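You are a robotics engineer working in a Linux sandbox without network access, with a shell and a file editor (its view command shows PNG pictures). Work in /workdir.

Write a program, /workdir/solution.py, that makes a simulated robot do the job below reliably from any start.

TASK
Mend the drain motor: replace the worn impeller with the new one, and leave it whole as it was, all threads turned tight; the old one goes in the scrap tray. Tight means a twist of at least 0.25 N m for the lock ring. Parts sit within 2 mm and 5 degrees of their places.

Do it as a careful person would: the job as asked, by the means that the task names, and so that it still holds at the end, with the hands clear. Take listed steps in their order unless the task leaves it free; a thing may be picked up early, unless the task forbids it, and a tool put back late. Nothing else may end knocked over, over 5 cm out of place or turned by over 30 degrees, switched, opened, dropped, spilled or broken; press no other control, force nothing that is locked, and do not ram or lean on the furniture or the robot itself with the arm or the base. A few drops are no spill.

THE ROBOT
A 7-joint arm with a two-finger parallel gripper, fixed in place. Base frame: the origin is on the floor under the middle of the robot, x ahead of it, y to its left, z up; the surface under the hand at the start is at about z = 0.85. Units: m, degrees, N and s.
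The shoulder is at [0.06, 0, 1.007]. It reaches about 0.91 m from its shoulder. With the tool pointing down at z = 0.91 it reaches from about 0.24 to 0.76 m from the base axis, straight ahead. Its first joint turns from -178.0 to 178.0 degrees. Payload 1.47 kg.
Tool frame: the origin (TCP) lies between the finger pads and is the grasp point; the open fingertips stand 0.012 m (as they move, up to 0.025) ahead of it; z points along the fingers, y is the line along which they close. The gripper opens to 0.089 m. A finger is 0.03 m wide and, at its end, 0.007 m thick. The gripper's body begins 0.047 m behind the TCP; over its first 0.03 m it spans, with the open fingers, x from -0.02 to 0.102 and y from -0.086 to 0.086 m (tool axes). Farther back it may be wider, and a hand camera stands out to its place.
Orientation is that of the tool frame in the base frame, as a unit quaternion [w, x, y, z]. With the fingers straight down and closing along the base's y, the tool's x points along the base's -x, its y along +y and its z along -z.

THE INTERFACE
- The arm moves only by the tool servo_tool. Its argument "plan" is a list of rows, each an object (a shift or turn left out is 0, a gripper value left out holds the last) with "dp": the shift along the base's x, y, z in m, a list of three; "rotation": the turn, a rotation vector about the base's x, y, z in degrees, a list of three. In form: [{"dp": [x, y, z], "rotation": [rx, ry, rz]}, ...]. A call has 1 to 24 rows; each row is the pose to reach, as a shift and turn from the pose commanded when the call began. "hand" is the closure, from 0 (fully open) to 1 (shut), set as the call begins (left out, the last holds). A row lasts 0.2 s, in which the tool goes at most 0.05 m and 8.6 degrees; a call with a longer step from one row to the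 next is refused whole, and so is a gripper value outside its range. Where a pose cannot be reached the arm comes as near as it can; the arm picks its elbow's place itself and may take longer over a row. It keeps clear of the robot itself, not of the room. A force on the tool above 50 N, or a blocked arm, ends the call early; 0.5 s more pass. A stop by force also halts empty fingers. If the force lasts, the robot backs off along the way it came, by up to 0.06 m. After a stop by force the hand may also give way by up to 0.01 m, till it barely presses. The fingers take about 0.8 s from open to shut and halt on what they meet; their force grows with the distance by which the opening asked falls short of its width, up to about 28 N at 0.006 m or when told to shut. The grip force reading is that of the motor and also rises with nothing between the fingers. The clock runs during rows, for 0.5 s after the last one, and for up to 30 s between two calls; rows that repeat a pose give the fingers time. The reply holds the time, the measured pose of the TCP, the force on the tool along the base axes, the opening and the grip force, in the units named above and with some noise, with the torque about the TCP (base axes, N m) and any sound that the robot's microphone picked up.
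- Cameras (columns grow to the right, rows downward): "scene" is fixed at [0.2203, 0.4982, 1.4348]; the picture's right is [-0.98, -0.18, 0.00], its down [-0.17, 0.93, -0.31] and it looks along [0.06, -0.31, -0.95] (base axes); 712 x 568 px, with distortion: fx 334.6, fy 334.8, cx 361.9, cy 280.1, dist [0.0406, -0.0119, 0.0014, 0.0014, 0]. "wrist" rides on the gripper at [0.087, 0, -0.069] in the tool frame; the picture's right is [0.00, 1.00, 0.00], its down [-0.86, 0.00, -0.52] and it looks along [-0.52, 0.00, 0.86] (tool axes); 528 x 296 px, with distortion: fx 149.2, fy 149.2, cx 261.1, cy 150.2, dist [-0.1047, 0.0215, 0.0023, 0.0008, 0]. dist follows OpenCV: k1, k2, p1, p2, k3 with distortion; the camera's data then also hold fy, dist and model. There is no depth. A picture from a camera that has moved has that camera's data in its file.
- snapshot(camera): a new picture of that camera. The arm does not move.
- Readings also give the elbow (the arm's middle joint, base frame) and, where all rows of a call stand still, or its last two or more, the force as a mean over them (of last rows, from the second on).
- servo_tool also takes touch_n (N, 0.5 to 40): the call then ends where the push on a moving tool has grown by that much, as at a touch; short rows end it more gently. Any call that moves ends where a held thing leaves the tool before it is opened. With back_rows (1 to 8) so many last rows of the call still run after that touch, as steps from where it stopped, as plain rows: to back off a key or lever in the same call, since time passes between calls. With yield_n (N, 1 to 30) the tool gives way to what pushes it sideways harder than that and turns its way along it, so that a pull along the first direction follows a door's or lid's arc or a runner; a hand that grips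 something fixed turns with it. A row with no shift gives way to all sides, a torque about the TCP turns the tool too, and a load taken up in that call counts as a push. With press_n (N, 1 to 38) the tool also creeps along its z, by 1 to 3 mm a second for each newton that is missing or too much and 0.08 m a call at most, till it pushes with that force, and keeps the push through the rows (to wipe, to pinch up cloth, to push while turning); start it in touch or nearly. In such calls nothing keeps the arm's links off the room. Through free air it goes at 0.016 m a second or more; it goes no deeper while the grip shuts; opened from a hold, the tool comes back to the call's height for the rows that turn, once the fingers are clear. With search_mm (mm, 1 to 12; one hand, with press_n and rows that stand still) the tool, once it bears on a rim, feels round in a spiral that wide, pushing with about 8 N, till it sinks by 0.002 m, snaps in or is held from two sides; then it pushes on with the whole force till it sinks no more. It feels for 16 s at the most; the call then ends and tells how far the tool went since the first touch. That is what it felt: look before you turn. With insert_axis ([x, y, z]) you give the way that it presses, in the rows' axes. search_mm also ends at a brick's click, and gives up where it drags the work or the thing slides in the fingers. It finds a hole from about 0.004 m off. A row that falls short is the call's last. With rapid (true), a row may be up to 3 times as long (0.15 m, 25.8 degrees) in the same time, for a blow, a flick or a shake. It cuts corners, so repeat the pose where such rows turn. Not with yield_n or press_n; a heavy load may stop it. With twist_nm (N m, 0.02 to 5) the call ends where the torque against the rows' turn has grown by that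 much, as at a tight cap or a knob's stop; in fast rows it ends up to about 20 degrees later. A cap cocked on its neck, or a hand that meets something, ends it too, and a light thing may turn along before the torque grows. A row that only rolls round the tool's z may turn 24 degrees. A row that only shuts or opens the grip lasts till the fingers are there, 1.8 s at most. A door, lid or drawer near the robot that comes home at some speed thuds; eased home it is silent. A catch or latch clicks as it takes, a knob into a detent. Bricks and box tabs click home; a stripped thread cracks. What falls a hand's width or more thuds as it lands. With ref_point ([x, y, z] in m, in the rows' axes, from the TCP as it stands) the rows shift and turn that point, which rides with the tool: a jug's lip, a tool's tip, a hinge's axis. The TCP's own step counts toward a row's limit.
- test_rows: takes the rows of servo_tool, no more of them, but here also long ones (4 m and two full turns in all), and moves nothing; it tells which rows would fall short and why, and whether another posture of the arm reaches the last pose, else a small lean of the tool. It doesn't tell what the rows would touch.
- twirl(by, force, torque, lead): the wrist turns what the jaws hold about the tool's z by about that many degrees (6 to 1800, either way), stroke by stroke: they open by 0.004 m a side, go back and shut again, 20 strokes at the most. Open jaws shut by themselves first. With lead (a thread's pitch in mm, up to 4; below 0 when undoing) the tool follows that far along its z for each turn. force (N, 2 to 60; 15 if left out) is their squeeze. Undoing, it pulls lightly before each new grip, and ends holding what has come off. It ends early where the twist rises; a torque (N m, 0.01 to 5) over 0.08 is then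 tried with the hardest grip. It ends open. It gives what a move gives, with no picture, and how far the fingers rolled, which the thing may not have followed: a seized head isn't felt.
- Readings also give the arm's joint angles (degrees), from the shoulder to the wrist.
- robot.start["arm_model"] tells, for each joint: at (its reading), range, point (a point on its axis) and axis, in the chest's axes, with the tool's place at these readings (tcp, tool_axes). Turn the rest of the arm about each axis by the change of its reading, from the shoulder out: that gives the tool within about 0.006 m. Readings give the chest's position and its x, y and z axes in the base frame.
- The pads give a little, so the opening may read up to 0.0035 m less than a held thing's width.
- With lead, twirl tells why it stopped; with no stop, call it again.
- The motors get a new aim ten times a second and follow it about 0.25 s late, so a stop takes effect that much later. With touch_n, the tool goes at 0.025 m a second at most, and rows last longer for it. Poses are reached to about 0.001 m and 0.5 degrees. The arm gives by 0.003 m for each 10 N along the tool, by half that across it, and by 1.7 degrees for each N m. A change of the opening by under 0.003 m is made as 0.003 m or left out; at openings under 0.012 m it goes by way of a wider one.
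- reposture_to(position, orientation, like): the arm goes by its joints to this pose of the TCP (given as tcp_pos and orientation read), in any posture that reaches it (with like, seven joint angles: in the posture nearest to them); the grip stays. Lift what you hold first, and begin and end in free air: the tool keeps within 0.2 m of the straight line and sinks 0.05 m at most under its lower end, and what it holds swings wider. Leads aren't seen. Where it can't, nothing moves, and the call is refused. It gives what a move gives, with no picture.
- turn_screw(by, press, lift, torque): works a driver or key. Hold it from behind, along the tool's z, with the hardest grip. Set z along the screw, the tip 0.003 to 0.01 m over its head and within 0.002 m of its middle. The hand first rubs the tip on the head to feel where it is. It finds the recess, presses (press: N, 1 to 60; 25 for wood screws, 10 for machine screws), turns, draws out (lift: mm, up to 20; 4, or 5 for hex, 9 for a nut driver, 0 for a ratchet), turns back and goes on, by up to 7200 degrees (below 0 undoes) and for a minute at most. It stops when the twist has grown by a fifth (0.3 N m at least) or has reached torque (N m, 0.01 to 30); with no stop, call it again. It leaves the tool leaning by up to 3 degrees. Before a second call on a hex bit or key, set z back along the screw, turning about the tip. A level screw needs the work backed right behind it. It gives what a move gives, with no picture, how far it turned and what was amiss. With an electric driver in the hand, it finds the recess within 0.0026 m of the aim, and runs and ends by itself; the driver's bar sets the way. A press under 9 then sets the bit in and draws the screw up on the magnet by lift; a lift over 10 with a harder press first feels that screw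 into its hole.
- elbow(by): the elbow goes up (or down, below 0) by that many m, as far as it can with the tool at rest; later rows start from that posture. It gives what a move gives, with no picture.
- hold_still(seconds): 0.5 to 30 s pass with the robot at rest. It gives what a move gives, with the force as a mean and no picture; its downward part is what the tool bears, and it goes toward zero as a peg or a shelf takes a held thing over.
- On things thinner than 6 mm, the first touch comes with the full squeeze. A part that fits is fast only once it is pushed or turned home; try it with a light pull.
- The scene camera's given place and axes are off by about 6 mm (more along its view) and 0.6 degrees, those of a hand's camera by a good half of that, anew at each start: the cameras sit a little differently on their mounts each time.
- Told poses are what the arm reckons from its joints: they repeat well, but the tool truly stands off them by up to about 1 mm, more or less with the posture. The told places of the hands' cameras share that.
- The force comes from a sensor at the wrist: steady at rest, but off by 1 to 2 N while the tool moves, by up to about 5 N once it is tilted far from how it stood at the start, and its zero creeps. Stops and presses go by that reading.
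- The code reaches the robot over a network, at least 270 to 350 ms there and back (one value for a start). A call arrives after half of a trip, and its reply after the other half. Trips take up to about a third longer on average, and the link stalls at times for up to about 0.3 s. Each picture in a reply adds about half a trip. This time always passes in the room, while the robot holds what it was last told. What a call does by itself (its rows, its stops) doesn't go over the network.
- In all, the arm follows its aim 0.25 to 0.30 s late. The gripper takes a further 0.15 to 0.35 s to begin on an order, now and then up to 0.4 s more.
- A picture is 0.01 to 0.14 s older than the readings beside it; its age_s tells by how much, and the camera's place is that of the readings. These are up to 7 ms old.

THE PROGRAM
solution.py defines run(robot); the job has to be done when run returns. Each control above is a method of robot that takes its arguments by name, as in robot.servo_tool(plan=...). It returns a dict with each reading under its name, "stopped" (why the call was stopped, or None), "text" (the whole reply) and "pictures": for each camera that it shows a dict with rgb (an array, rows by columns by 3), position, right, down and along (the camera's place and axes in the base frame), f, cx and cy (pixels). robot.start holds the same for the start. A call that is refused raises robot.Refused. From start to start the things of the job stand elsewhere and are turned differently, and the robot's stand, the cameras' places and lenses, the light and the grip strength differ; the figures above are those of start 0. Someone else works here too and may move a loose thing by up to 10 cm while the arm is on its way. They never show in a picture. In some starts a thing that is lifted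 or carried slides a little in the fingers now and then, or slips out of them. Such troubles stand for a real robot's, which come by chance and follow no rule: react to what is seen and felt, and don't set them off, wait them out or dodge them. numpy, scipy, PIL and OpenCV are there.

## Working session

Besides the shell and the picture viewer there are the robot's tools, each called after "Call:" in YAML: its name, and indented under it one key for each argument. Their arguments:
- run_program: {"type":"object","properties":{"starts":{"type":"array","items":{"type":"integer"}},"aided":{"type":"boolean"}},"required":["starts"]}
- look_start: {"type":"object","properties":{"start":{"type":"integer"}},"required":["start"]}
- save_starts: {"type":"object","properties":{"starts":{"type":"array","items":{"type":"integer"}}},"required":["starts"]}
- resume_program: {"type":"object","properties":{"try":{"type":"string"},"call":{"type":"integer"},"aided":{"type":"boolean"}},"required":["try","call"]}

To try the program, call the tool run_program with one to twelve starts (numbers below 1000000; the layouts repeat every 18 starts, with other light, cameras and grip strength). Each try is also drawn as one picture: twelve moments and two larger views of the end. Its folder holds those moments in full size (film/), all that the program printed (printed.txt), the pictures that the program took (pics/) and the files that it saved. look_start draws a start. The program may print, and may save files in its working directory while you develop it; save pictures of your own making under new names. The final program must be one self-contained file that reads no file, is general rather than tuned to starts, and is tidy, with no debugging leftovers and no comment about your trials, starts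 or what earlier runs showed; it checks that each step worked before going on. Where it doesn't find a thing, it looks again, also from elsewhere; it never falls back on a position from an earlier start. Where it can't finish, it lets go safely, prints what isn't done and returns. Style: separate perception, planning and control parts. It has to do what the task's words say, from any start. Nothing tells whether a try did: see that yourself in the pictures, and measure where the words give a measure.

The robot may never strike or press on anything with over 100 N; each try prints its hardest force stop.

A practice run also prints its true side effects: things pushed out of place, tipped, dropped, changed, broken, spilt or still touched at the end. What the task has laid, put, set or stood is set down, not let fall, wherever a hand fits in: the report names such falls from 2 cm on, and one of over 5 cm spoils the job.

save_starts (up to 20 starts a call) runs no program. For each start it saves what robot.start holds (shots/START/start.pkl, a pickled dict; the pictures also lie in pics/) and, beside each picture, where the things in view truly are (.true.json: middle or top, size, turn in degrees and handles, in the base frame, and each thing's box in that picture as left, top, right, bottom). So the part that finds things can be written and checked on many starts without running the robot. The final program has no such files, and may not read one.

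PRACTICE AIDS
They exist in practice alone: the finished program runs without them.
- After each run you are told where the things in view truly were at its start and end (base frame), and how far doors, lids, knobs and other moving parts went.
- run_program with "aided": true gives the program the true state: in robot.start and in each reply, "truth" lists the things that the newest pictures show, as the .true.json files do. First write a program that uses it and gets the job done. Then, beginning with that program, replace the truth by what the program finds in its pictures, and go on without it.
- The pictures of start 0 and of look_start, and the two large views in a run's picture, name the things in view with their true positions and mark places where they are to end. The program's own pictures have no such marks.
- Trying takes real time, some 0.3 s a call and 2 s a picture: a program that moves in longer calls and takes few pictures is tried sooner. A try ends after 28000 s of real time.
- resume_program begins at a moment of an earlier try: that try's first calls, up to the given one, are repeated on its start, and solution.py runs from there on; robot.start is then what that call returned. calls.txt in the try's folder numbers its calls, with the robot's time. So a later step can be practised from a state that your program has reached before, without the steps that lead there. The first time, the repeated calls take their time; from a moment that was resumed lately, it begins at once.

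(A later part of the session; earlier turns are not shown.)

View /workdir/tmp/a.png

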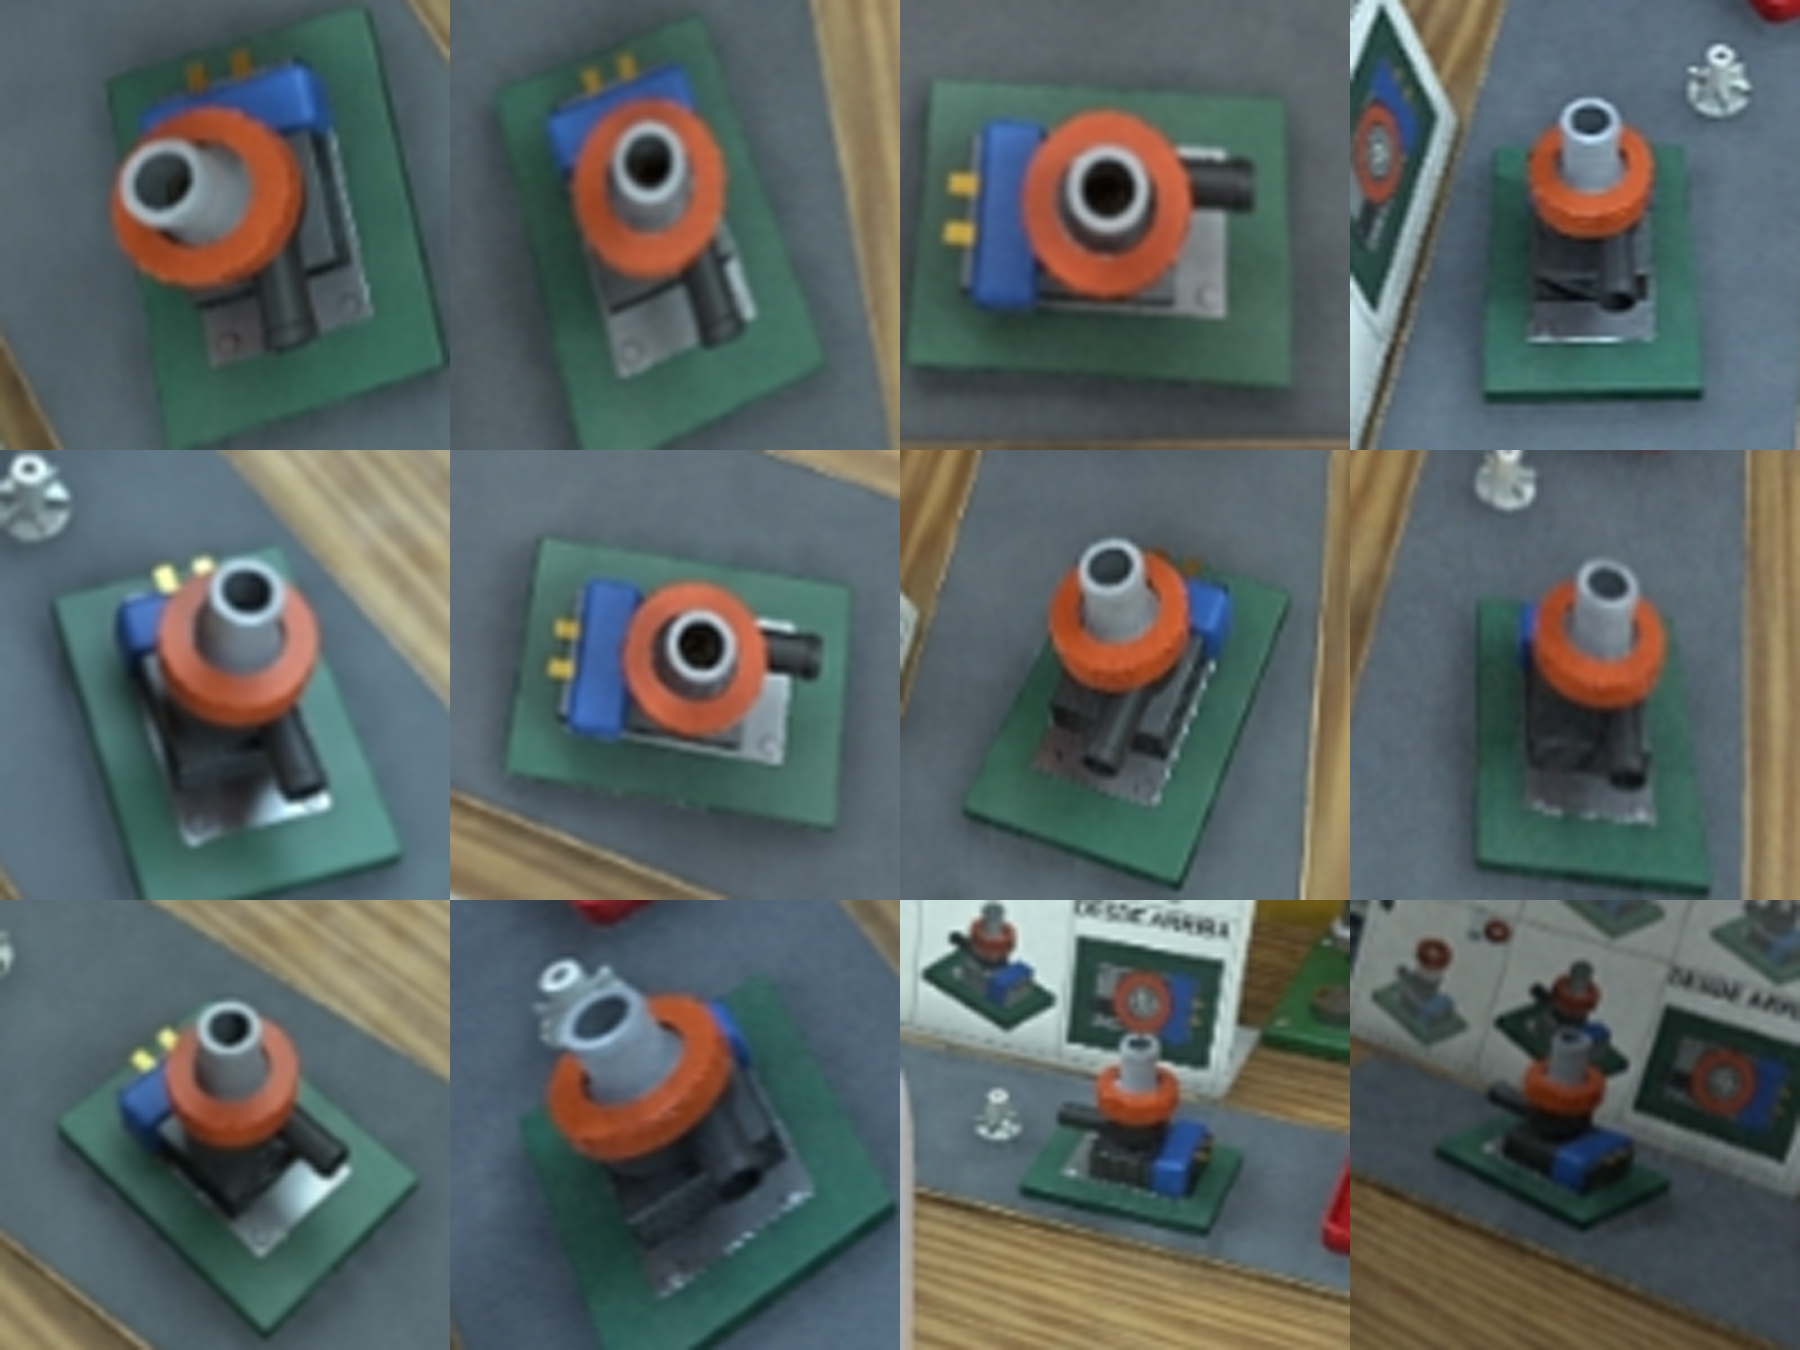

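```bash
cd /workdir; mkdir -p dev; cat > dev/base.py <<'E'
import numpy as np, cv2, pickle
from scipy.spatial.transform import Rotation as Rot
np.set_printoptions(precision=4, suppress=True, linewidth=160)

def quat_R(q):
    return Rot.from_quat([q[1], q[2], q[3], q[0]]).as_matrix()

def down_R(yaw, pitch=0.0):
    """yaw: heading in which the camera looks; pitch>0 swings the fingers forward."""
    R0 = np.array([[-1, 0, 0], [0, 1, 0], [0, 0, -1.0]])
    return Rot.from_euler('z', yaw, degrees=True).as_matrix() @ Rot.from_euler('y', -pitch, degrees=True).as_matrix() @ R0

class Arm:
    def __init__(s, robot):
        s.r = robot
        s.last = robot.start
        s.p = np.array(robot.start['tcp_pos'], float)
        s.R = quat_R(robot.start['orientation'])
        s.truth = {}
        s.note(robot.start)
        s.n = 0
    def note(s, rep):
        s.last = rep
        for t in rep.get('truth', []) or []:
            if isinstance(t, dict): s.truth[t['name']] = t
        return rep
    def sync(s):
        s.p = np.array(s.last['tcp_pos'], float); s.R = quat_R(s.last['orientation'])
    def move(s, p=None, R=None, step=0.04, rstep=8.0, hold=0, **kw):
        p = s.p if p is None else np.array(p, float)
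        R = s.R if R is None else R
        d = p - s.p
        rv = Rot.from_matrix(R @ s.R.T).as_rotvec(degrees=True)
        n = int(max(1, np.ceil(np.linalg.norm(d) / step), np.ceil(np.linalg.norm(rv) / rstep)))
        k = 0
        while k < n:
            m = min(24 - hold, n - k)
            rows = [{'dp': (d * (i + 1) / n).tolist(), 'rotation': (rv * (i + 1) / n).tolist()} for i in range(m)]
            k += m
            if k == n: rows += [rows[-1]] * hold
            rep = s.note(s.r.servo_tool(plan=rows, **kw))
            if rep['stopped']:
                print('STOP', rep['stopped']); s.sync(); return rep
        s.p, s.R = p, R
        return rep
    def grip(s, width, rows=1):
        return s.note(s.r.servo_tool(plan=[{'dp': [0, 0, 0]}] * rows, hand=float(np.clip(1 - width / 0.089, 0, 1))))
    def snap(s, name, cam='wrist'):
        rep = s.note(s.r.snapshot(camera=cam))
        pic = dict(rep['pictures'][cam]); pic['tcp'] = rep['tcp_pos']; pic['q'] = rep['orientation']; pic['truth'] = dict(s.truth); pic['width']=rep['gripper_width']
        pickle.dump(pic, open(f'{name}.pkl', 'wb'))
        return pic
    def say(s, tag=''):
        l = s.last
        print(tag, 't', l['time'], 'p', l['tcp_pos'], 'q', l['orientation'], 'F', l['force'], 'T', l['ft_torque'], 'w', l['gripper_width'], 'g', l['grasp_force'], 'j', l['joint angles'], l['stopped'])
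    def cam_at(s, target, dist, yaw, pitch=0):
        R = down_R(yaw, pitch)
        c = np.array([0.087, 0, -0.069]); a = np.array([-0.5183, 0, 0.8551])
        return np.array(target) - R @ (c + a * dist), R
E
cat > dev/e1.py <<'E'
def run(robot):
    a = Arm(robot)
    print(robot.start.keys()); print(robot.start.get('truth'))
    m = np.array(a.truth['lock ring']['centre']); imp = np.array(a.truth['new impeller']['centre'])
    rep = a.move(R=down_R(45)); print(rep['text']); print(rep.keys(), rep['pictures'].keys())
    L = np.array(a.truth['leaflet']['centre'])
    u = np.array([1,-1,0])/2**.5
    for k,(du,dz) in enumerate([(-0.1,0.06),(0.1,0.06)]):
        p,R = a.cam_at(L+du*u+[0,0,dz], 0.19, 45, 30)
        a.move(p,R); a.say(); a.snap(f'leaf{k}')
    p,R = a.cam_at(L+[0,0,-0.06], 0.24, 45, 10)
    a.move(p,R); a.say(); a.snap(f'leaf2')
    a.move([m[0],m[1],1.05],down_R(45)); a.snap('m0')
    a.move([m[0],m[1],1.0],down_R(45)); a.snap('m1')
    a.move([m[0],m[1],0.96],down_R(45)); a.snap('m2')
    a.move([m[0],m[1],1.05],down_R(45))
    a.move([imp[0],imp[1],1.05],down_R(45))
    a.move([imp[0],imp[1],0.95]); a.snap('i0')
    a.move([imp[0],imp[1],0.89]); a.snap('i1'); a.say()
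    a.move([imp[0]+0.04,imp[1]+0.04,1.05])
E
cat dev/base.py dev/e1.py > solution.py
```

```text
(no output)
```

Call:
run_program:
  starts: [0]
  aided: true

```text
start 0: the program crashed; ended at 6 s after 3 calls; force stops 0; side effects: none; picture: runs/002_start0/film.png
truly, at the start (base frame, m): drain motor body middle [0.419, 0.479, 0.901], turned -62.0 degrees; new impeller middle [0.454, 0.348, 0.876], turned -135.0 degrees; pump cover middle [0.419, 0.479, 0.952], turned -62.0 degrees; lock ring middle [0.419, 0.479, 0.935], turned -62.0 degrees; worn impeller middle [0.419, 0.479, 0.938], turned -62.0 degrees; scrap top [0.576, 0.342, 0.865], turned -44.0 degrees; drain motor board middle [0.409, 0.502, 0.855], turned -44.0 degrees; scrap tray middle [0.576, 0.342, 0.872], turned -44.0 degrees; leaflet middle [0.436, 0.719, 0.997], turned -45.0 degrees
truly, at the end (base frame, m): drain motor body middle [0.419, 0.479, 0.901], turned -62.0 degrees; pump cover middle [0.419, 0.479, 0.952], turned -62.0 degrees; lock ring middle [0.419, 0.479, 0.935], turned -62.0 degrees; scrap top [0.576, 0.342, 0.865], turned -44.0 degrees; leaflet middle [0.436, 0.719, 0.997], turned -45.0 degrees; laundry brush middle [0.127, 0.735, 0.871], turned -35.0 degrees; drain motor board middle [0.409, 0.502, 0.855], turned -44.0 degrees; printer switch middle [0.27, 1.02, 0.965], turned to -0.0 degrees (shut 0.0, open 50.0); button press lever middle [0.703, 0.56, 1.142], turned to -0.0 degrees (shut 0.0, open 45.0); laundry soap bar middle [0.007, 0.856, 0.867], turned -30.0 degrees
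truly, parts that move: press ram slides from 0 (shut) to 52 (open) mm: -0 at the start, -0 to -0 on the way, -0 at the end; printer switch turns from 0 (shut) to 50 (open) degrees: -0 at the start, -0 to -0 on the way, -0 at the end; button press lever turns from 0 (shut) to 45 (open) degrees: -0 at the start, -0 to -0 on the way, -0 at the end
': 0, 'foot_top_z': [0.861, 0.892]}, {'name': 'pump cover', 'centre': [0.419, 0.479, 0.952], 'size': [0.047, 0.047, 0.043], 'yaw': -62.0, 'tilt': 0, 'foot_top_z': [0.931, 0.974]}, {'name': 'lock ring', 'centre': [0.419, 0.479, 0.935], 'size': [0.056, 0.056, 0.017], 'yaw': -62.0, 'tilt': 0, 'foot_top_z': [0.927, 0.944]}, {'name': 'worn impeller', 'centre': [0.419, 0.479, 0.938], 'size': [0.034, 0.034, 0.031], 'yaw': -62.0, 'tilt': 0, 'foot_top_z': [0.923, 0.954]}, {'name': 'scrap', 'top': [0.576, 0.342, 0.865], 'size': [0.074, 0.114], 'yaw': -44.0}, {'name': 'drain motor board', 'centre': [0.409, 0.502, 0.855], 'size': [0.56, 0.19, 0.011], 'yaw': -44.0, 'tilt': 0, 'foot_top_z': [0.85, 0.861]}, {'name': 'scrap tray', 'centre': [0.576, 0.342, 0.872], 'size': [0.08, 0.12, 0.022], 'yaw': -44.0, 'tilt': 0, 'foot_top_z': [0.861, 0.883]}, {'name': 'leaflet', 'centre': [0.436, 0.719, 0.997], 'size': [0.42, 0.121, 0.295], 'yaw': -45.0, 'tilt': 0, 'foot_top_z': [0.85, 1.145]}]
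time: 2.0
tcp_pos: [0.3525, 0.3004, 1.1173]
orientation: [0.0, -0.383, 0.924, 0.0]
force: [0.4, 0.0, -0.1]
ft_torque: [0.0, 0.05, 0.01]
gripper_width: 0.0888
grasp_force: 0.0
joint angles: [71.9, -11.7, -22.7, 103.7, -4.5, 87.2, -175.3]
elbow: [0.075, -0.018, 1.3039]
joints allow a turn about the tool's z of: [350.0, 0.0]
chest position: [0.0001, 0.0, 1.0069]
chest axes: [[1.0, 0.0, 0.0], [0.0, 1.0, 0.0], [0.0, 0.0, 1.0]]
dict_keys(['stopped', 'text', 'time', 'tcp_pos', 'orientation', 'force', 'ft_torque', 'gripper_width', 'grasp_force', 'joint angles', 'elbow', "joints allow a turn about the tool's z of", 'chest position', 'chest axes', 'truth', 'pictures']) dict_keys([])
 t 5.3 p [0.3291, 0.6826, 1.1301] q [0.205, -0.374, 0.9, 0.086] F [0.6, 0.1, 0.6] T [-0.04, 0.1, 0.03] w 0.0888 g 0.1 j [75.2, 51.2, -14.3, 22.7, 1.3, 83.1, -156.5] None
Traceback (most recent call last):
  File "solution.py", line 69, in run
    a.move(p,R); a.say(); a.snap(f'leaf{k}')
                          ~~~~~~^^^^^^^^^^^^
  File "solution.py", line 50, in snap
    pic = dict(rep['pictures'][cam]); pic['tcp'] = rep['tcp_pos']; pic['q'] = rep['orientation']; pic['truth'] = dict(s.truth); pic['width']=rep['gripper_width']
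                                                   ~~~^^^^^^^^^^^
KeyError: 'tcp_pos'
```

```bash
cd /workdir; python3 - <<'E'
s=open('dev/base.py').read()
s=s.replace("""        rep = s.note(s.r.snapshot(camera=cam))
        pic = dict(rep['pictures'][cam]); pic['tcp'] = rep['tcp_pos']; pic['q'] = rep['orientation']; pic['truth'] = dict(s.truth); pic['width']=rep['gripper_width']""",
"""        last = s.last
        rep = s.note(s.r.snapshot(camera=cam)); s.last = last
        pic = dict(rep['pictures'][cam]); pic['tcp'] = last['tcp_pos']; pic['q'] = last['orientation']; pic['truth'] = dict(s.truth); pic['width']=last['gripper_width']""")
open('dev/base.py','w').write(s)
E
cat > dev/e1.py <<'E'
def run(robot):
    a = Arm(robot)
    m = np.array(a.truth['lock ring']['centre']); imp = np.array(a.truth['new impeller']['centre'])
    L = np.array(a.truth['leaflet']['centre'])
    u = np.array([1,-1,0])/2**.5
    for k,(du,dz) in enumerate([(-0.1,0.06),(0.1,0.06)]):
        p,R = a.cam_at(L+du*u+[0,0,dz], 0.19, 35, 30)
        a.move(p,R); a.say(); a.snap(f'leaf{k}')
    p,R = a.cam_at(L+[0,0,-0.06], 0.24, 35, 10)
    a.move(p,R); a.say(); a.snap(f'leaf2')
    a.move([m[0],m[1],1.05],down_R(0)); a.snap('m0')
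    a.move([m[0],m[1],1.0]); a.snap('m1')
    a.move([m[0],m[1],0.96]); a.snap('m2')
    a.move([m[0],m[1],1.05])
    a.move([imp[0],imp[1],1.05])
    a.move([imp[0],imp[1],0.95]); a.snap('i0')
    a.move([imp[0],imp[1],0.89]); a.snap('i1'); a.say()
    a.move([imp[0]+0.06,imp[1],0.95]); a.snap('i2'); a.say()
    print(robot.snapshot(camera='wrist')['text'])
E
cat dev/base.py dev/e1.py > solution.py
```

```text
(no output)
```

Call:
run_program:
  starts: [0]
  aided: true

```text
start 0: the program ran to its end; ended at 26 s after 21 calls; force stops 0; side effects: none; picture: runs/003_start0/film.png
truly, at the start (base frame, m): drain motor body middle [0.419, 0.479, 0.901], turned -62.0 degrees; new impeller middle [0.454, 0.348, 0.876], turned -135.0 degrees; pump cover middle [0.419, 0.479, 0.952], turned -62.0 degrees; lock ring middle [0.419, 0.479, 0.935], turned -62.0 degrees; worn impeller middle [0.419, 0.479, 0.938], turned -62.0 degrees; scrap top [0.576, 0.342, 0.865], turned -44.0 degrees; drain motor board middle [0.409, 0.502, 0.855], turned -44.0 degrees; scrap tray middle [0.576, 0.342, 0.872], turned -44.0 degrees; leaflet middle [0.436, 0.719, 0.997], turned -45.0 degrees
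truly, at the end (base frame, m): drain motor body middle [0.419, 0.479, 0.901], turned -62.0 degrees; new impeller middle [0.454, 0.348, 0.876], turned -135.0 degrees; pump cover middle [0.419, 0.479, 0.952], turned -62.0 degrees; lock ring middle [0.419, 0.479, 0.935], turned -62.0 degrees; worn impeller middle [0.419, 0.479, 0.938], turned -62.0 degrees; scrap top [0.576, 0.342, 0.865], turned -44.0 degrees; scrap tray middle [0.576, 0.342, 0.872], turned -44.0 degrees; button blank middle [0.735, 0.128, 0.859], turned -45.0 degrees; belt buckle middle [0.774, 0.152, 0.857], turned -45.0 degrees; button blank middle [0.764, 0.099, 0.859], turned -45.0 degrees; button tray middle [0.778, 0.113, 0.862], turned -45.0 degrees; drain motor board middle [0.409, 0.502, 0.855], turned -44.0 degrees; button blank middle [0.792, 0.071, 0.859], turned -45.0 degrees; belt buckle middle [0.817, 0.11, 0.857], turned -45.0 degrees; ultrasonic timer middle [0.829, 0.384, 0.896], turned to 0.0 degrees (shut 0.0, open 270.0); press ram middle [0.686, 0.587, 0.998], slid to -0.0 (shut 0.0, open 0.052)
truly, parts that move: press ram slides from 0 (shut) to 52 (open) mm: -0 at the start, -0 to -0 on the way, -0 at the end; button press lever turns from 0 (shut) to 45 (open) degrees: -0 at the start, -0 to -0 on the way, -0 at the end; printer switch turns from 0 (shut) to 50 (open) degrees: -0 at the start, -0 to -0 on the way, -0 at the end; ultrasonic timer turns from 0 (shut) to 270 (open) degrees: 0 at the start, 0 to 0 on the way, 0 at the end
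 t 3.0 p [0.3249, 0.6608, 1.1283] q [0.197, -0.234, 0.95, 0.064] F [0.7, 0.8, 0.3] T [-0.12, 0.11, -0.02] w 0.0888 g 0.1 j [70.9, 50.7, 12.3, 21.7, -26.2, 90.3, -134.6] None
 t 6.2 p [0.4658, 0.5203, 1.128] q [0.197, -0.232, 0.951, 0.063] F [0.5, 0.7, 0.4] T [-0.11, 0.09, -0.02] w 0.0888 g 0.1 j [44.0, 20.9, 14.8, 71.9, -16.7, 66.7, -146.7] None
 t 9.1 p [0.4001, 0.5793, 1.0693] q [0.056, -0.239, 0.969, 0.007] F [0.1, 0.1, 0.1] T [-0.01, 0.02, 0.0] w 0.0888 g 0.1 j [58.2, 53.4, 15.0, 21.2, -16.9, 101.2, -145.0] None
 t 23.5 p [0.4674, 0.2431, 0.8933] q [-0.033, 0.063, 0.997, -0.015] F [0.1, 0.3, -0.4] T [-0.05, 0.02, 0.01] w 0.0888 g 0.0 j [28.6, 8.6, 2.0, 118.3, 0.4, 57.1, -142.4] None
 t 25.4 p [0.5281, 0.2438, 0.9536] q [-0.032, 0.062, 0.997, -0.015] F [0.4, 0.4, 0.5] T [-0.05, 0.05, 0.0] w 0.0888 g 0.1 j [30.6, 14.8, -3.7, 99.8, 1.5, 69.5, -146.4] None
taken
```

```bash
cd /workdir; ls runs/003_start0 runs/003_start0/*/; cat runs/003_start0/calls.txt | cut -c1-400; cat > tmp/show.py <<'E'
import sys,pickle,cv2,numpy as np
# usage: show.py out scale cols files...
out,sc,cols=sys.argv[1],float(sys.argv[2]),int(sys.argv[3])
ims=[]
for f in sys.argv[4:]:
    im=pickle.load(open(f,'rb'))['rgb'][...,::-1] if f.endswith('pkl') else cv2.imread(f)
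    im=cv2.resize(im,None,fx=sc,fy=sc,interpolation=cv2.INTER_CUBIC)
    cv2.putText(im,f.split('/')[-1],(5,15),0,0.5,(0,255,255),1)
    ims.append(im)
while len(ims)%cols: ims.append(ims[0]*0)
cv2.imwrite(out,np.vstack([np.hstack(ims[i:i+cols]) for i in range(0,len(ims),cols)]))
E
python3 tmp/show.py tmp/a.png 1.8 2 runs/003_start0/leaf*.pkl runs/003_start0/m0.pkl
```

```text
runs/003_start0:
calls.txt
film
film.png
i0.pkl
i1.pkl
i2.pkl
leaf0.pkl
leaf1.pkl
leaf2.pkl
m0.pkl
m1.pkl
m2.pkl
pics
printed.txt
solution.py

runs/003_start0/film/:
00_0s.png
01_0s.png
02_6s.png
03_6s.png
04_12s.png
05_12s.png
06_18s.png
07_18s.png
08_23s.png
09_23s.png
10_26s.png
11_26s.png

runs/003_start0/pics/:
000_scene.json
000_scene.png
000_wrist.json
000_wrist.png
002_wrist.json
002_wrist.png
005_wrist.json
005_wrist.png
007_wrist.json
007_wrist.png
010_wrist.json
010_wrist.png
012_wrist.json
012_wrist.png
014_wrist.json
014_wrist.png
019_wrist.json
019_wrist.png
022_wrist.json
022_wrist.png
024_wrist.json
024_wrist.png
025_wrist.json
025_wrist.png
1 3.0 s servo_tool
2 3.3 s snapshot
3 6.2 s servo_tool
4 6.5 s snapshot
5 9.1 s servo_tool
6 9.4 s snapshot
7 12.5 s servo_tool
8 12.8 s snapshot
9 14.9 s servo_tool
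10 15.2 s snapshot
11 16.6 s servo_tool
12 16.9 s snapshot
13 18.4 s servo_tool
14 20.1 s servo_tool
15 21.6 s servo_tool
16 21.9 s snapshot
17 23.5 s servo_tool
18 23.8 s snapshot
19 25.4 s servo_tool
20 25.6 s snapshot
21 26.1 s snapshot
```

View /workdir/tmp/a.png

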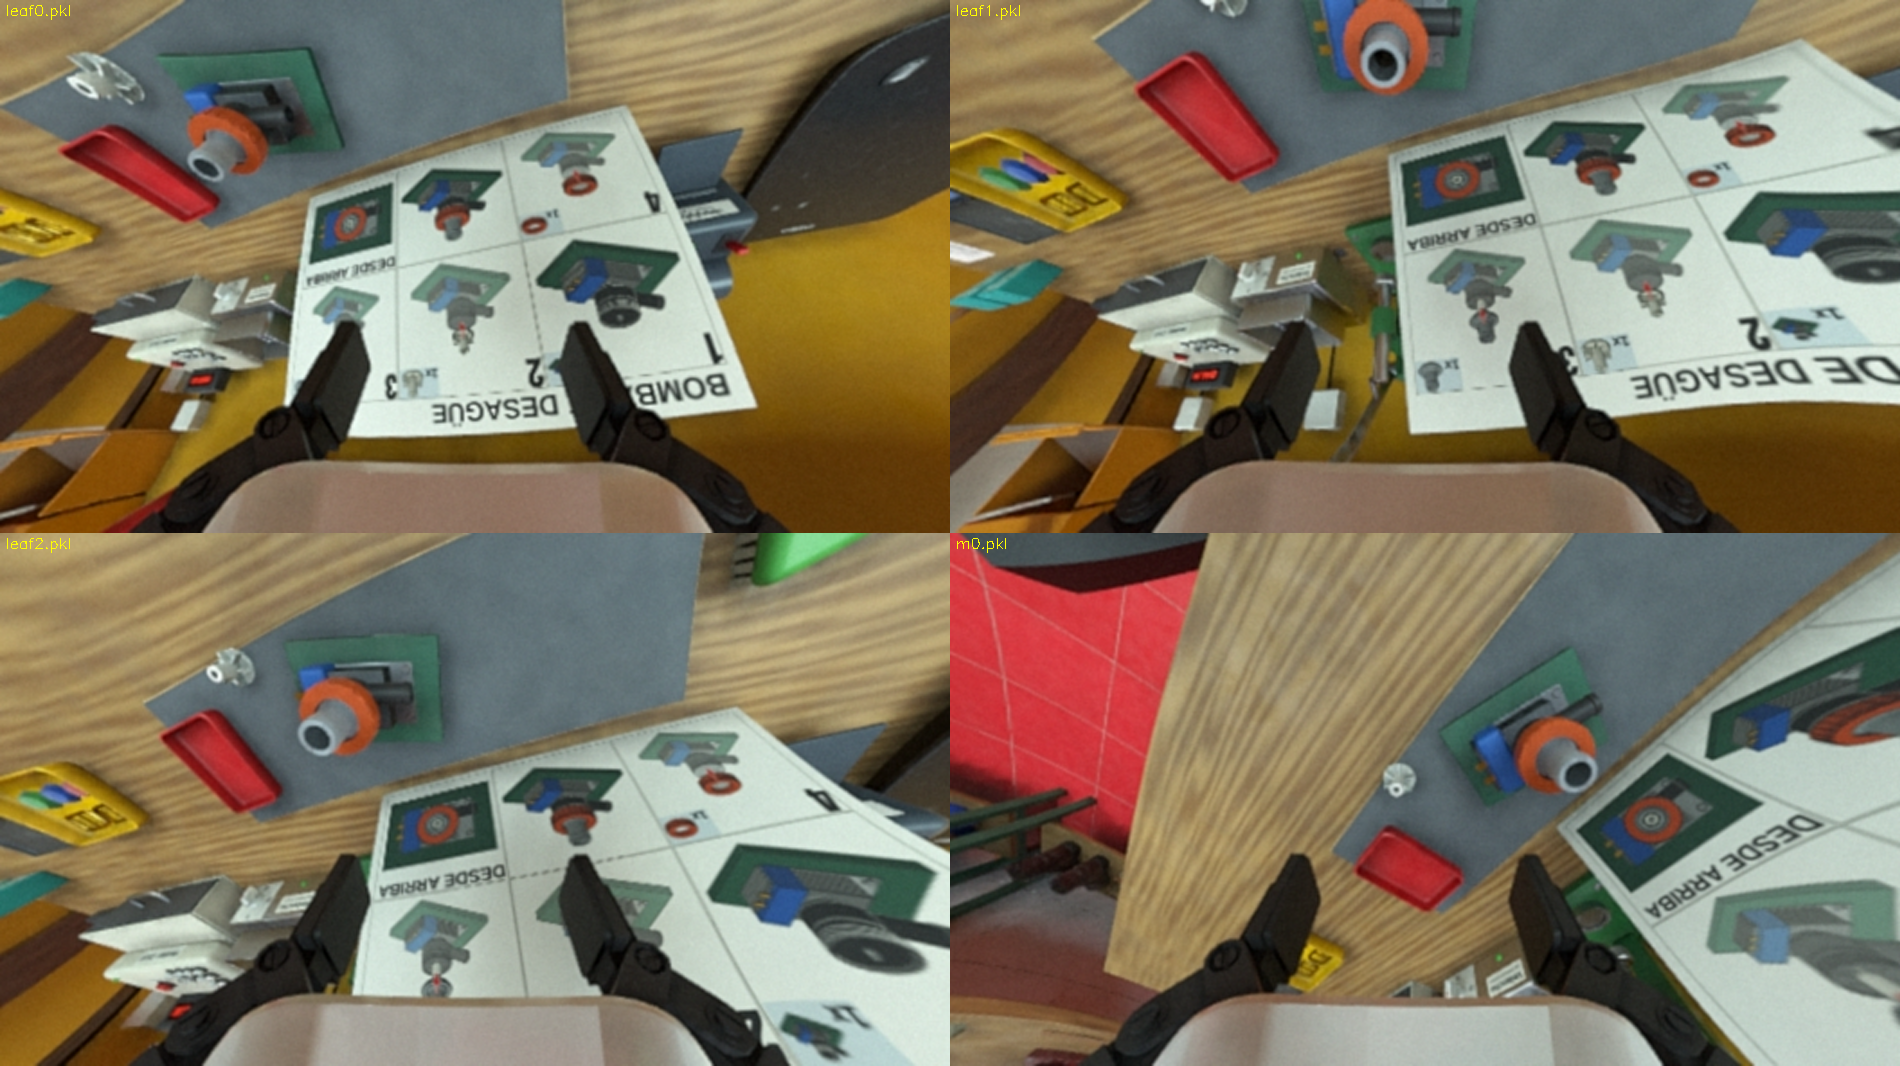

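```bash
cd /workdir; python3 - <<'E'
s=open('dev/base.py').read()
s=s.replace("""        s.p, s.R = p, R
        return rep""","""        s.p, s.R = p, R
        e = np.linalg.norm(np.array(rep['tcp_pos']) - p); er = Rot.from_matrix(quat_R(rep['orientation']) @ R.T).magnitude() * 57.3
        if e > 0.004 or er > 2.5:
            print('SHORT', e, er, rep['text']); s.sync()
        return rep""")
open('dev/base.py','w').write(s)
E
cat > dev/e1.py <<'E'
def run(robot):
    a = Arm(robot)
    m = np.array(a.truth['lock ring']['centre']); imp = np.array(a.truth['new impeller']['centre'])
    a.move([m[0],m[1],1.05],down_R(0)); a.snap('m0'); a.say()
    a.move([m[0],m[1],1.0]); a.snap('m1')
    a.move([m[0],m[1],0.96]); a.snap('m2')
    a.move([m[0],m[1],0.937]); a.snap('m3'); a.say()
    a.move([m[0],m[1],1.05])
    a.move([imp[0],imp[1],1.05])
    a.move([imp[0],imp[1],0.95]); a.snap('i0')
    a.move([imp[0],imp[1],0.885]); a.snap('i1'); a.say()
    a.move([imp[0],imp[1],0.92])
    a.move([imp[0]+0.06,imp[1],0.90]); a.snap('i2'); a.say()
    a.move([imp[0]+0.087,imp[1],0.90]); a.snap('i3'); a.say()
E
cat dev/base.py dev/e1.py > solution.py
```

```text
(no output)
```

Call:
run_program:
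  starts: [0]
  aided: true

```text
start 0: the program ran to its end; ended at 21 s after 19 calls; force stops 0; side effects: none; picture: runs/004_start0/film.png
truly, at the start (base frame, m): drain motor body middle [0.419, 0.479, 0.901], turned -62.0 degrees; new impeller middle [0.454, 0.348, 0.876], turned -135.0 degrees; pump cover middle [0.419, 0.479, 0.952], turned -62.0 degrees; lock ring middle [0.419, 0.479, 0.935], turned -62.0 degrees; worn impeller middle [0.419, 0.479, 0.938], turned -62.0 degrees; scrap top [0.576, 0.342, 0.865], turned -44.0 degrees; drain motor board middle [0.409, 0.502, 0.855], turned -44.0 degrees; scrap tray middle [0.576, 0.342, 0.872], turned -44.0 degrees; leaflet middle [0.436, 0.719, 0.997], turned -45.0 degrees
truly, at the end (base frame, m): drain motor body middle [0.419, 0.479, 0.901], turned -62.0 degrees; new impeller middle [0.454, 0.348, 0.876], turned -135.0 degrees; pump cover middle [0.419, 0.479, 0.952], turned -62.0 degrees; lock ring middle [0.419, 0.479, 0.935], turned -62.0 degrees; worn impeller middle [0.419, 0.479, 0.938], turned -62.0 degrees; scrap top [0.576, 0.342, 0.865], turned -44.0 degrees; scrap tray middle [0.576, 0.342, 0.872], turned -44.0 degrees; drain motor board middle [0.409, 0.502, 0.855], turned -44.0 degrees; ultrasonic timer middle [0.829, 0.384, 0.896], turned to 0.0 degrees (shut 0.0, open 270.0); press ram middle [0.686, 0.587, 0.998], slid to -0.0 (shut 0.0, open 0.052); button tray middle [0.778, 0.113, 0.862], turned -45.0 degrees; leaflet middle [0.436, 0.719, 0.997], turned -45.0 degrees
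truly, parts that move: press ram slides from 0 (shut) to 52 (open) mm: -0 at the start, -0 to -0 on the way, -0 at the end; ultrasonic timer turns from 0 (shut) to 270 (open) degrees: 0 at the start, 0 to 0 on the way, 0 at the end
 t 1.9 p [0.4185, 0.4789, 1.0517] q [0.001, 0.0, 1.0, 0.0] F [0.1, 0.0, 0.9] T [0.01, 0.01, 0.01] w 0.0888 g 0.2 j [48.7, 25.9, 6.5, 68.8, -2.9, 85.4, -125.3] None
 t 7.0 p [0.4188, 0.479, 0.9367] q [0.0, 0.0, 1.0, 0.0] F [0.1, 0.2, -0.4] T [-0.03, 0.02, 0.0] w 0.0888 g 0.0 j [47.3, 26.5, 7.4, 86.7, -3.6, 67.0, -124.7] None
 t 15.4 p [0.4542, 0.3482, 0.8851] q [0.001, 0.0, 1.0, 0.0] F [0.2, 0.5, 0.6] T [-0.06, 0.03, 0.01] w 0.0888 g 0.1 j [37.5, 15.6, 4.3, 111.2, -1.5, 53.1, -137.5] None
 t 18.4 p [0.5145, 0.3483, 0.8996] q [0.0, 0.0, 1.0, 0.0] F [0.3, 0.0, -0.3] T [0.01, 0.04, 0.0] w 0.0888 g 0.1 j [37.1, 23.0, 0.4, 97.9, -0.2, 59.0, -142.4] None
 t 20.0 p [0.5414, 0.3484, 0.8997] q [0.0, 0.0, 1.0, 0.0] F [0.3, 0.0, 0.2] T [0.0, 0.03, 0.0] w 0.0888 g 0.0 j [35.7, 27.2, 0.3, 91.6, -0.2, 61.2, -144.0] None
```

```bash
cd /workdir; cat > dev/tools.py <<'E'
import sys,pickle,cv2,numpy as np
def load(f): return pickle.load(open(f,'rb'))
def proj(p,P):
    d=np.asarray(P,float)-p['position']
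    x=d@p['right']; y=d@p['down']; z=d@p['along']
    x=x/z;y=y/z
    k1,k2,p1,p2,k3=p['dist']
    r2=x*x+y*y; g=1+k1*r2+k2*r2*r2+k3*r2**3
    return np.stack([p['f']*(x*g+2*p1*x*y+p2*(r2+2*x*x))+p['cx'],p['fy']*(y*g+p1*(r2+2*y*y)+2*p2*x*y)+p['cy']],-1)
def aim(p,P,half=0.04,n=450,up=(0,0,1)):
    """virtual pinhole view toward P, half-width in m at P"""
    P=np.asarray(P,float); a=P-p['position']; a/=np.linalg.norm(a)
    r=np.cross(a,up)
    if np.linalg.norm(r)<0.15: r=-np.asarray(p['right'])+a*(a@p['right'])
    r/=np.linalg.norm(r); d=np.cross(a,r)
    t=np.linspace(-half,half,n); X,Y=np.meshgrid(t,t)
    uv=proj(p,P+X[...,None]*r+Y[...,None]*d).astype(np.float32)
    return cv2.remap(p['rgb'][...,::-1].copy(),uv[...,0],uv[...,1],cv2.INTER_CUBIC)
def tile(ims,cols,out='tmp/a.png',labels=None):
    ims=[np.ascontiguousarray(i) for i in ims]
    if labels:
        for i,l in zip(ims,labels): cv2.putText(i,str(l),(4,14),0,0.5,(0,255,255),1)
    while len(ims)%cols: ims.append(ims[0]*0)
    cv2.imwrite(out,np.vstack([np.hstack(ims[i:i+cols]) for i in range(0,len(ims),cols)]))
E
python3 - <<'E'
import sys; sys.path.insert(0,'dev')
from tools import *
ims=[]
L='m0 m1 m2 m3 i0 i1 i2 i3'.split()
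for n in L:
    p=load(f'runs/004_start0/{n}.pkl')
    ims.append(aim(p,[0.419,0.479,0.945],0.05) if n[0]=='m' else aim(p,[0.454,0.348,0.876],0.028))
tile(ims,4,labels=L)
E
```

```text
(no output)
```

View /workdir/tmp/a.png

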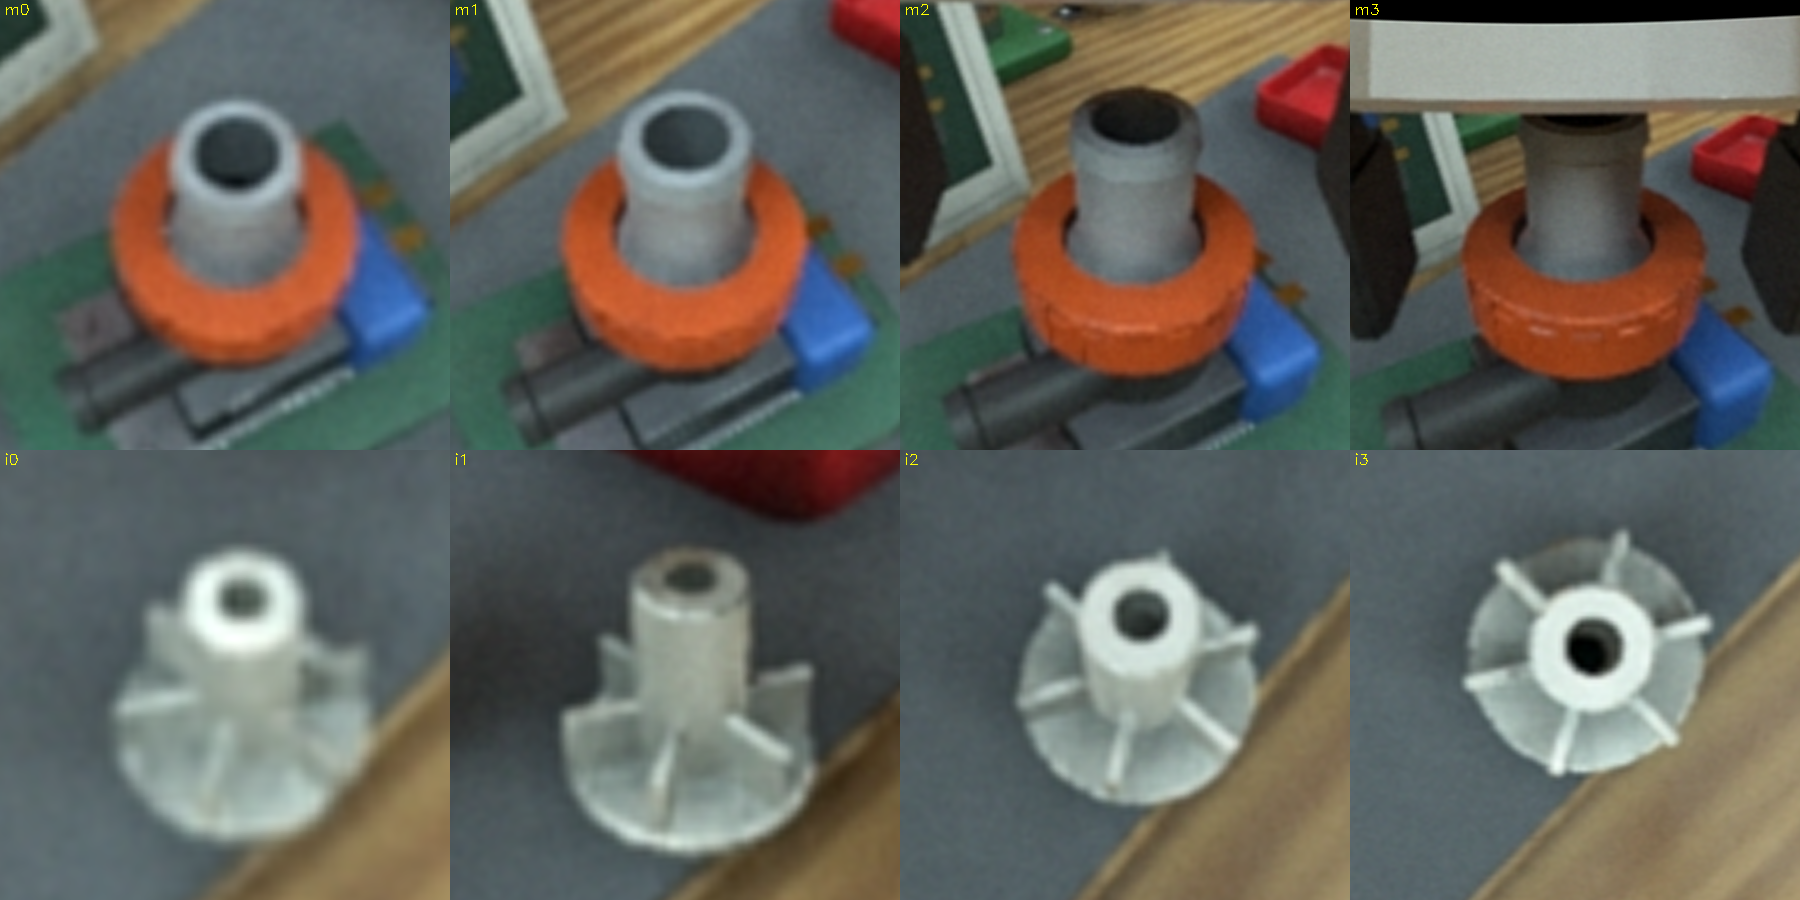

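```bash
cd /workdir; cat > dev/e2.py <<'E'
def tr(a,*names):
    for n in names:
        t=a.truth.get(n); print('   ',n,t and (t['centre'],t['yaw'],t['tilt'],t['foot_top_z']))
def run(robot):
    a = Arm(robot)
    m = np.array(a.truth['lock ring']['centre']); imp = np.array(a.truth['new impeller']['centre'])
    a.move([m[0],m[1],1.05],down_R(-20)); 
    a.move([m[0],m[1],0.938]); a.say()
    for k in range(6):
        rep=a.note(robot.twirl(by=-180, force=28, torque=1.0, lead=-2)); print(rep['text']); a.sync()
        a.snap(f't{k}'); tr(a,'lock ring','pump cover','drain motor body')
        if rep['gripper_width']<0.058: break
E
cat dev/base.py dev/e2.py > solution.py
```

```text
(no output)
```

Call:
run_program:
  starts: [0]
  aided: true

```text
start 0: the program ran to its end; ended at 130 s after 14 calls; force stops 0; side effects: dp ring is still touched; picture: runs/005_start0/film.png
truly, at the start (base frame, m): drain motor body middle [0.419, 0.479, 0.901], turned -62.0 degrees; new impeller middle [0.454, 0.348, 0.876], turned -135.0 degrees; pump cover middle [0.419, 0.479, 0.952], turned -62.0 degrees; lock ring middle [0.419, 0.479, 0.935], turned -62.0 degrees; worn impeller middle [0.419, 0.479, 0.938], turned -62.0 degrees; scrap top [0.576, 0.342, 0.865], turned -44.0 degrees; drain motor board middle [0.409, 0.502, 0.855], turned -44.0 degrees; scrap tray middle [0.576, 0.342, 0.872], turned -44.0 degrees; leaflet middle [0.436, 0.719, 0.997], turned -45.0 degrees
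truly, at the end (base frame, m): drain motor body middle [0.415, 0.476, 0.901], turned -54.0 degrees; new impeller middle [0.454, 0.348, 0.876], turned -135.0 degrees; pump cover middle [0.415, 0.476, 0.952], turned -54.0 degrees; lock ring middle [0.414, 0.476, 0.948], turned -147.0 degrees; scrap top [0.576, 0.342, 0.865], turned -44.0 degrees; drain motor board middle [0.409, 0.502, 0.855], turned -44.0 degrees; scrap tray middle [0.576, 0.342, 0.872], turned -44.0 degrees; leaflet middle [0.436, 0.719, 0.997], turned -45.0 degrees; press ram middle [0.686, 0.587, 0.998], slid to -0.0 (shut 0.0, open 0.052); laundry brush middle [0.127, 0.735, 0.871], turned -35.0 degrees; ultrasonic timer middle [0.829, 0.384, 0.896], turned to 0.0 degrees (shut 0.0, open 270.0)
truly, parts that move: press ram slides from 0 (shut) to 52 (open) mm: -0 at the start, -0 to -0 on the way, -0 at the end; ultrasonic timer turns from 0 (shut) to 270 (open) degrees: 0 at the start, 0 to 0 on the way, 0 at the end
83, 0.007]
force: [0.1, 0.1, 0.1]
mean force: [0.15, 0.04, 0.02]
ft_torque: [-0.02, 0.01, -0.01]
gripper_width: 0.0697
grasp_force: 0.0
joint angles: [34.1, 25.7, 24.4, 88.6, -11.8, 66.9, -98.3]
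elbow: [0.1891, 0.113, 1.2501]
chest position: [0.0001, 0.0, 1.0069]
chest axes: [[1.0, 0.0, 0.0], [0.0, 1.0, 0.0], [0.0, 0.0, 1.0]]
fingers rolled: -180.0
strokes: 2
    lock ring ([0.415, 0.476, 0.939], 71.0, 0, [0.931, 0.948])
    pump cover ([0.415, 0.476, 0.952], -54.0, 0, [0.931, 0.974])
    drain motor body ([0.415, 0.476, 0.901], -54.0, 0, [0.861, 0.941])
time: 93.0
tcp_pos: [0.4145, 0.4762, 0.9496]
orientation: [0.008, 0.181, 0.984, 0.007]
force: [0.1, 0.5, 0.4]
mean force: [0.01, 0.54, 0.37]
ft_torque: [-0.09, 0.01, 0.0]
gripper_width: 0.0697
grasp_force: 0.1
joint angles: [31.6, 26.2, 27.6, 88.4, -13.4, 67.4, -97.6]
elbow: [0.193, 0.11, 1.2489]
chest position: [0.0001, 0.0, 1.0069]
chest axes: [[1.0, 0.0, 0.0], [0.0, 1.0, 0.0], [0.0, 0.0, 1.0]]
fingers rolled: -180.0
strokes: 2
    lock ring ([0.415, 0.476, 0.941], -109.0, 0, [0.932, 0.949])
    pump cover ([0.415, 0.476, 0.952], -54.0, 0, [0.931, 0.974])
    drain motor body ([0.415, 0.476, 0.901], -54.0, 0, [0.861, 0.941])
time: 113.0
tcp_pos: [0.415, 0.4762, 0.9511]
orientation: [0.009, -0.336, 0.942, 0.013]
force: [0.2, -0.1, 0.1]
mean force: [0.11, -0.13, 0.2]
ft_torque: [0.0, 0.02, 0.0]
gripper_width: 0.0697
grasp_force: 0.1
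joint angles: [22.0, 28.5, 39.7, 88.6, -18.6, 67.9, -154.6]
elbow: [0.2099, 0.0971, 1.2449]
chest position: [0.0001, 0.0, 1.0069]
chest axes: [[1.0, 0.0, 0.0], [0.0, 1.0, 0.0], [0.0, 0.0, 1.0]]
fingers rolled: -180.0
strokes: 2
    lock ring ([0.415, 0.476, 0.942], 72.0, 0, [0.934, 0.951])
    pump cover ([0.415, 0.476, 0.952], -54.0, 0, [0.931, 0.974])
    drain motor body ([0.415, 0.476, 0.901], -54.0, 0, [0.861, 0.941])
time: 129.7
tcp_pos: [0.4143, 0.4759, 0.9573]
orientation: [0.011, -0.495, 0.868, 0.012]
force: [-0.2, 0.1, 0.1]
ft_torque: [-0.01, -0.04, -0.01]
gripper_width: 0.0551
grasp_force: 27.7
joint angles: [18.6, 29.7, 44.6, 87.9, -21.3, 69.5, -173.1]
elbow: [0.2169, 0.092, 1.243]
chest position: [0.0001, 0.0, 1.0069]
chest axes: [[1.0, 0.0, 0.0], [0.0, 1.0, 0.0], [0.0, 0.0, 1.0]]
fingers rolled: -140.0
strokes: 2
stopped: it has come off its thread and is still held
    lock ring ([0.414, 0.476, 0.948], -147.0, 2, [0.939, 0.958])
    pump cover ([0.415, 0.476, 0.952], -54.0, 0, [0.931, 0.974])
    drain motor body ([0.415, 0.476, 0.901], -54.0, 0, [0.861, 0.941])
```

```bash
cd /workdir; grep -v -e chest -e elbow runs/005_start0/printed.txt | head -50
```

```text
 t 3.5 p [0.4186, 0.4781, 0.9377] q [0.0, 0.174, 0.985, 0.0] F [0.0, -0.2, -0.8] T [0.03, 0.01, 0.01] w 0.0888 g 0.1 j [47.8, 26.3, 6.7, 86.8, -3.2, 67.1, -104.9] None
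time: 30.6
tcp_pos: [0.4048, 0.48, 0.945]
orientation: [0.002, 0.18, 0.984, -0.006]
force: [0.2, -0.1, 0.0]
mean force: [0.32, 0.08, -0.02]
ft_torque: [0.01, 0.03, 0.0]
gripper_width: 0.0883
grasp_force: 0.0
joint angles: [42.7, 25.5, 14.9, 87.5, -7.4, 68.4, -100.3]
fingers rolled: -180.0
strokes: 2
    lock ring ([0.415, 0.476, 0.936], 71.0, 0, [0.928, 0.945])
    pump cover ([0.415, 0.476, 0.952], -54.0, 0, [0.931, 0.974])
    drain motor body ([0.415, 0.476, 0.901], -54.0, 0, [0.861, 0.941])
time: 51.2
tcp_pos: [0.4152, 0.476, 0.9464]
orientation: [0.007, 0.182, 0.983, 0.001]
force: [0.3, 0.1, 0.0]
mean force: [0.05, 0.06, -0.04]
ft_torque: [-0.02, 0.03, 0.0]
gripper_width: 0.0697
grasp_force: 0.2
joint angles: [37.6, 25.8, 20.1, 87.7, -10.0, 67.7, -99.5]
fingers rolled: -180.0
strokes: 2
    lock ring ([0.415, 0.476, 0.938], -109.0, 0, [0.929, 0.946])
    pump cover ([0.415, 0.476, 0.952], -54.0, 0, [0.931, 0.974])
    drain motor body ([0.415, 0.476, 0.901], -54.0, 0, [0.861, 0.941])
time: 72.4
tcp_pos: [0.4149, 0.476, 0.9477]
orientation: [0.008, 0.182, 0.983, 0.007]
force: [0.1, 0.1, 0.1]
mean force: [0.15, 0.04, 0.02]
ft_torque: [-0.02, 0.01, -0.01]
gripper_width: 0.0697
grasp_force: 0.0
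joint angles: [34.1, 25.7, 24.4, 88.6, -11.8, 66.9, -98.3]
fingers rolled: -180.0
strokes: 2
    lock ring ([0.415, 0.476, 0.939], 71.0, 0, [0.931, 0.948])
    pump cover ([0.415, 0.476, 0.952], -54.0, 0, [0.931, 0.974])
    drain motor body ([0.415, 0.476, 0.901], -54.0, 0, [0.861, 0.941])
time: 93.0
tcp_pos: [0.4145, 0.4762, 0.9496]
orientation: [0.008, 0.181, 0.984, 0.007]
force: [0.1, 0.5, 0.4]
mean force: [0.01, 0.54, 0.37]
ft_torque: [-0.09, 0.01, 0.0]
gripper_width: 0.0697
```

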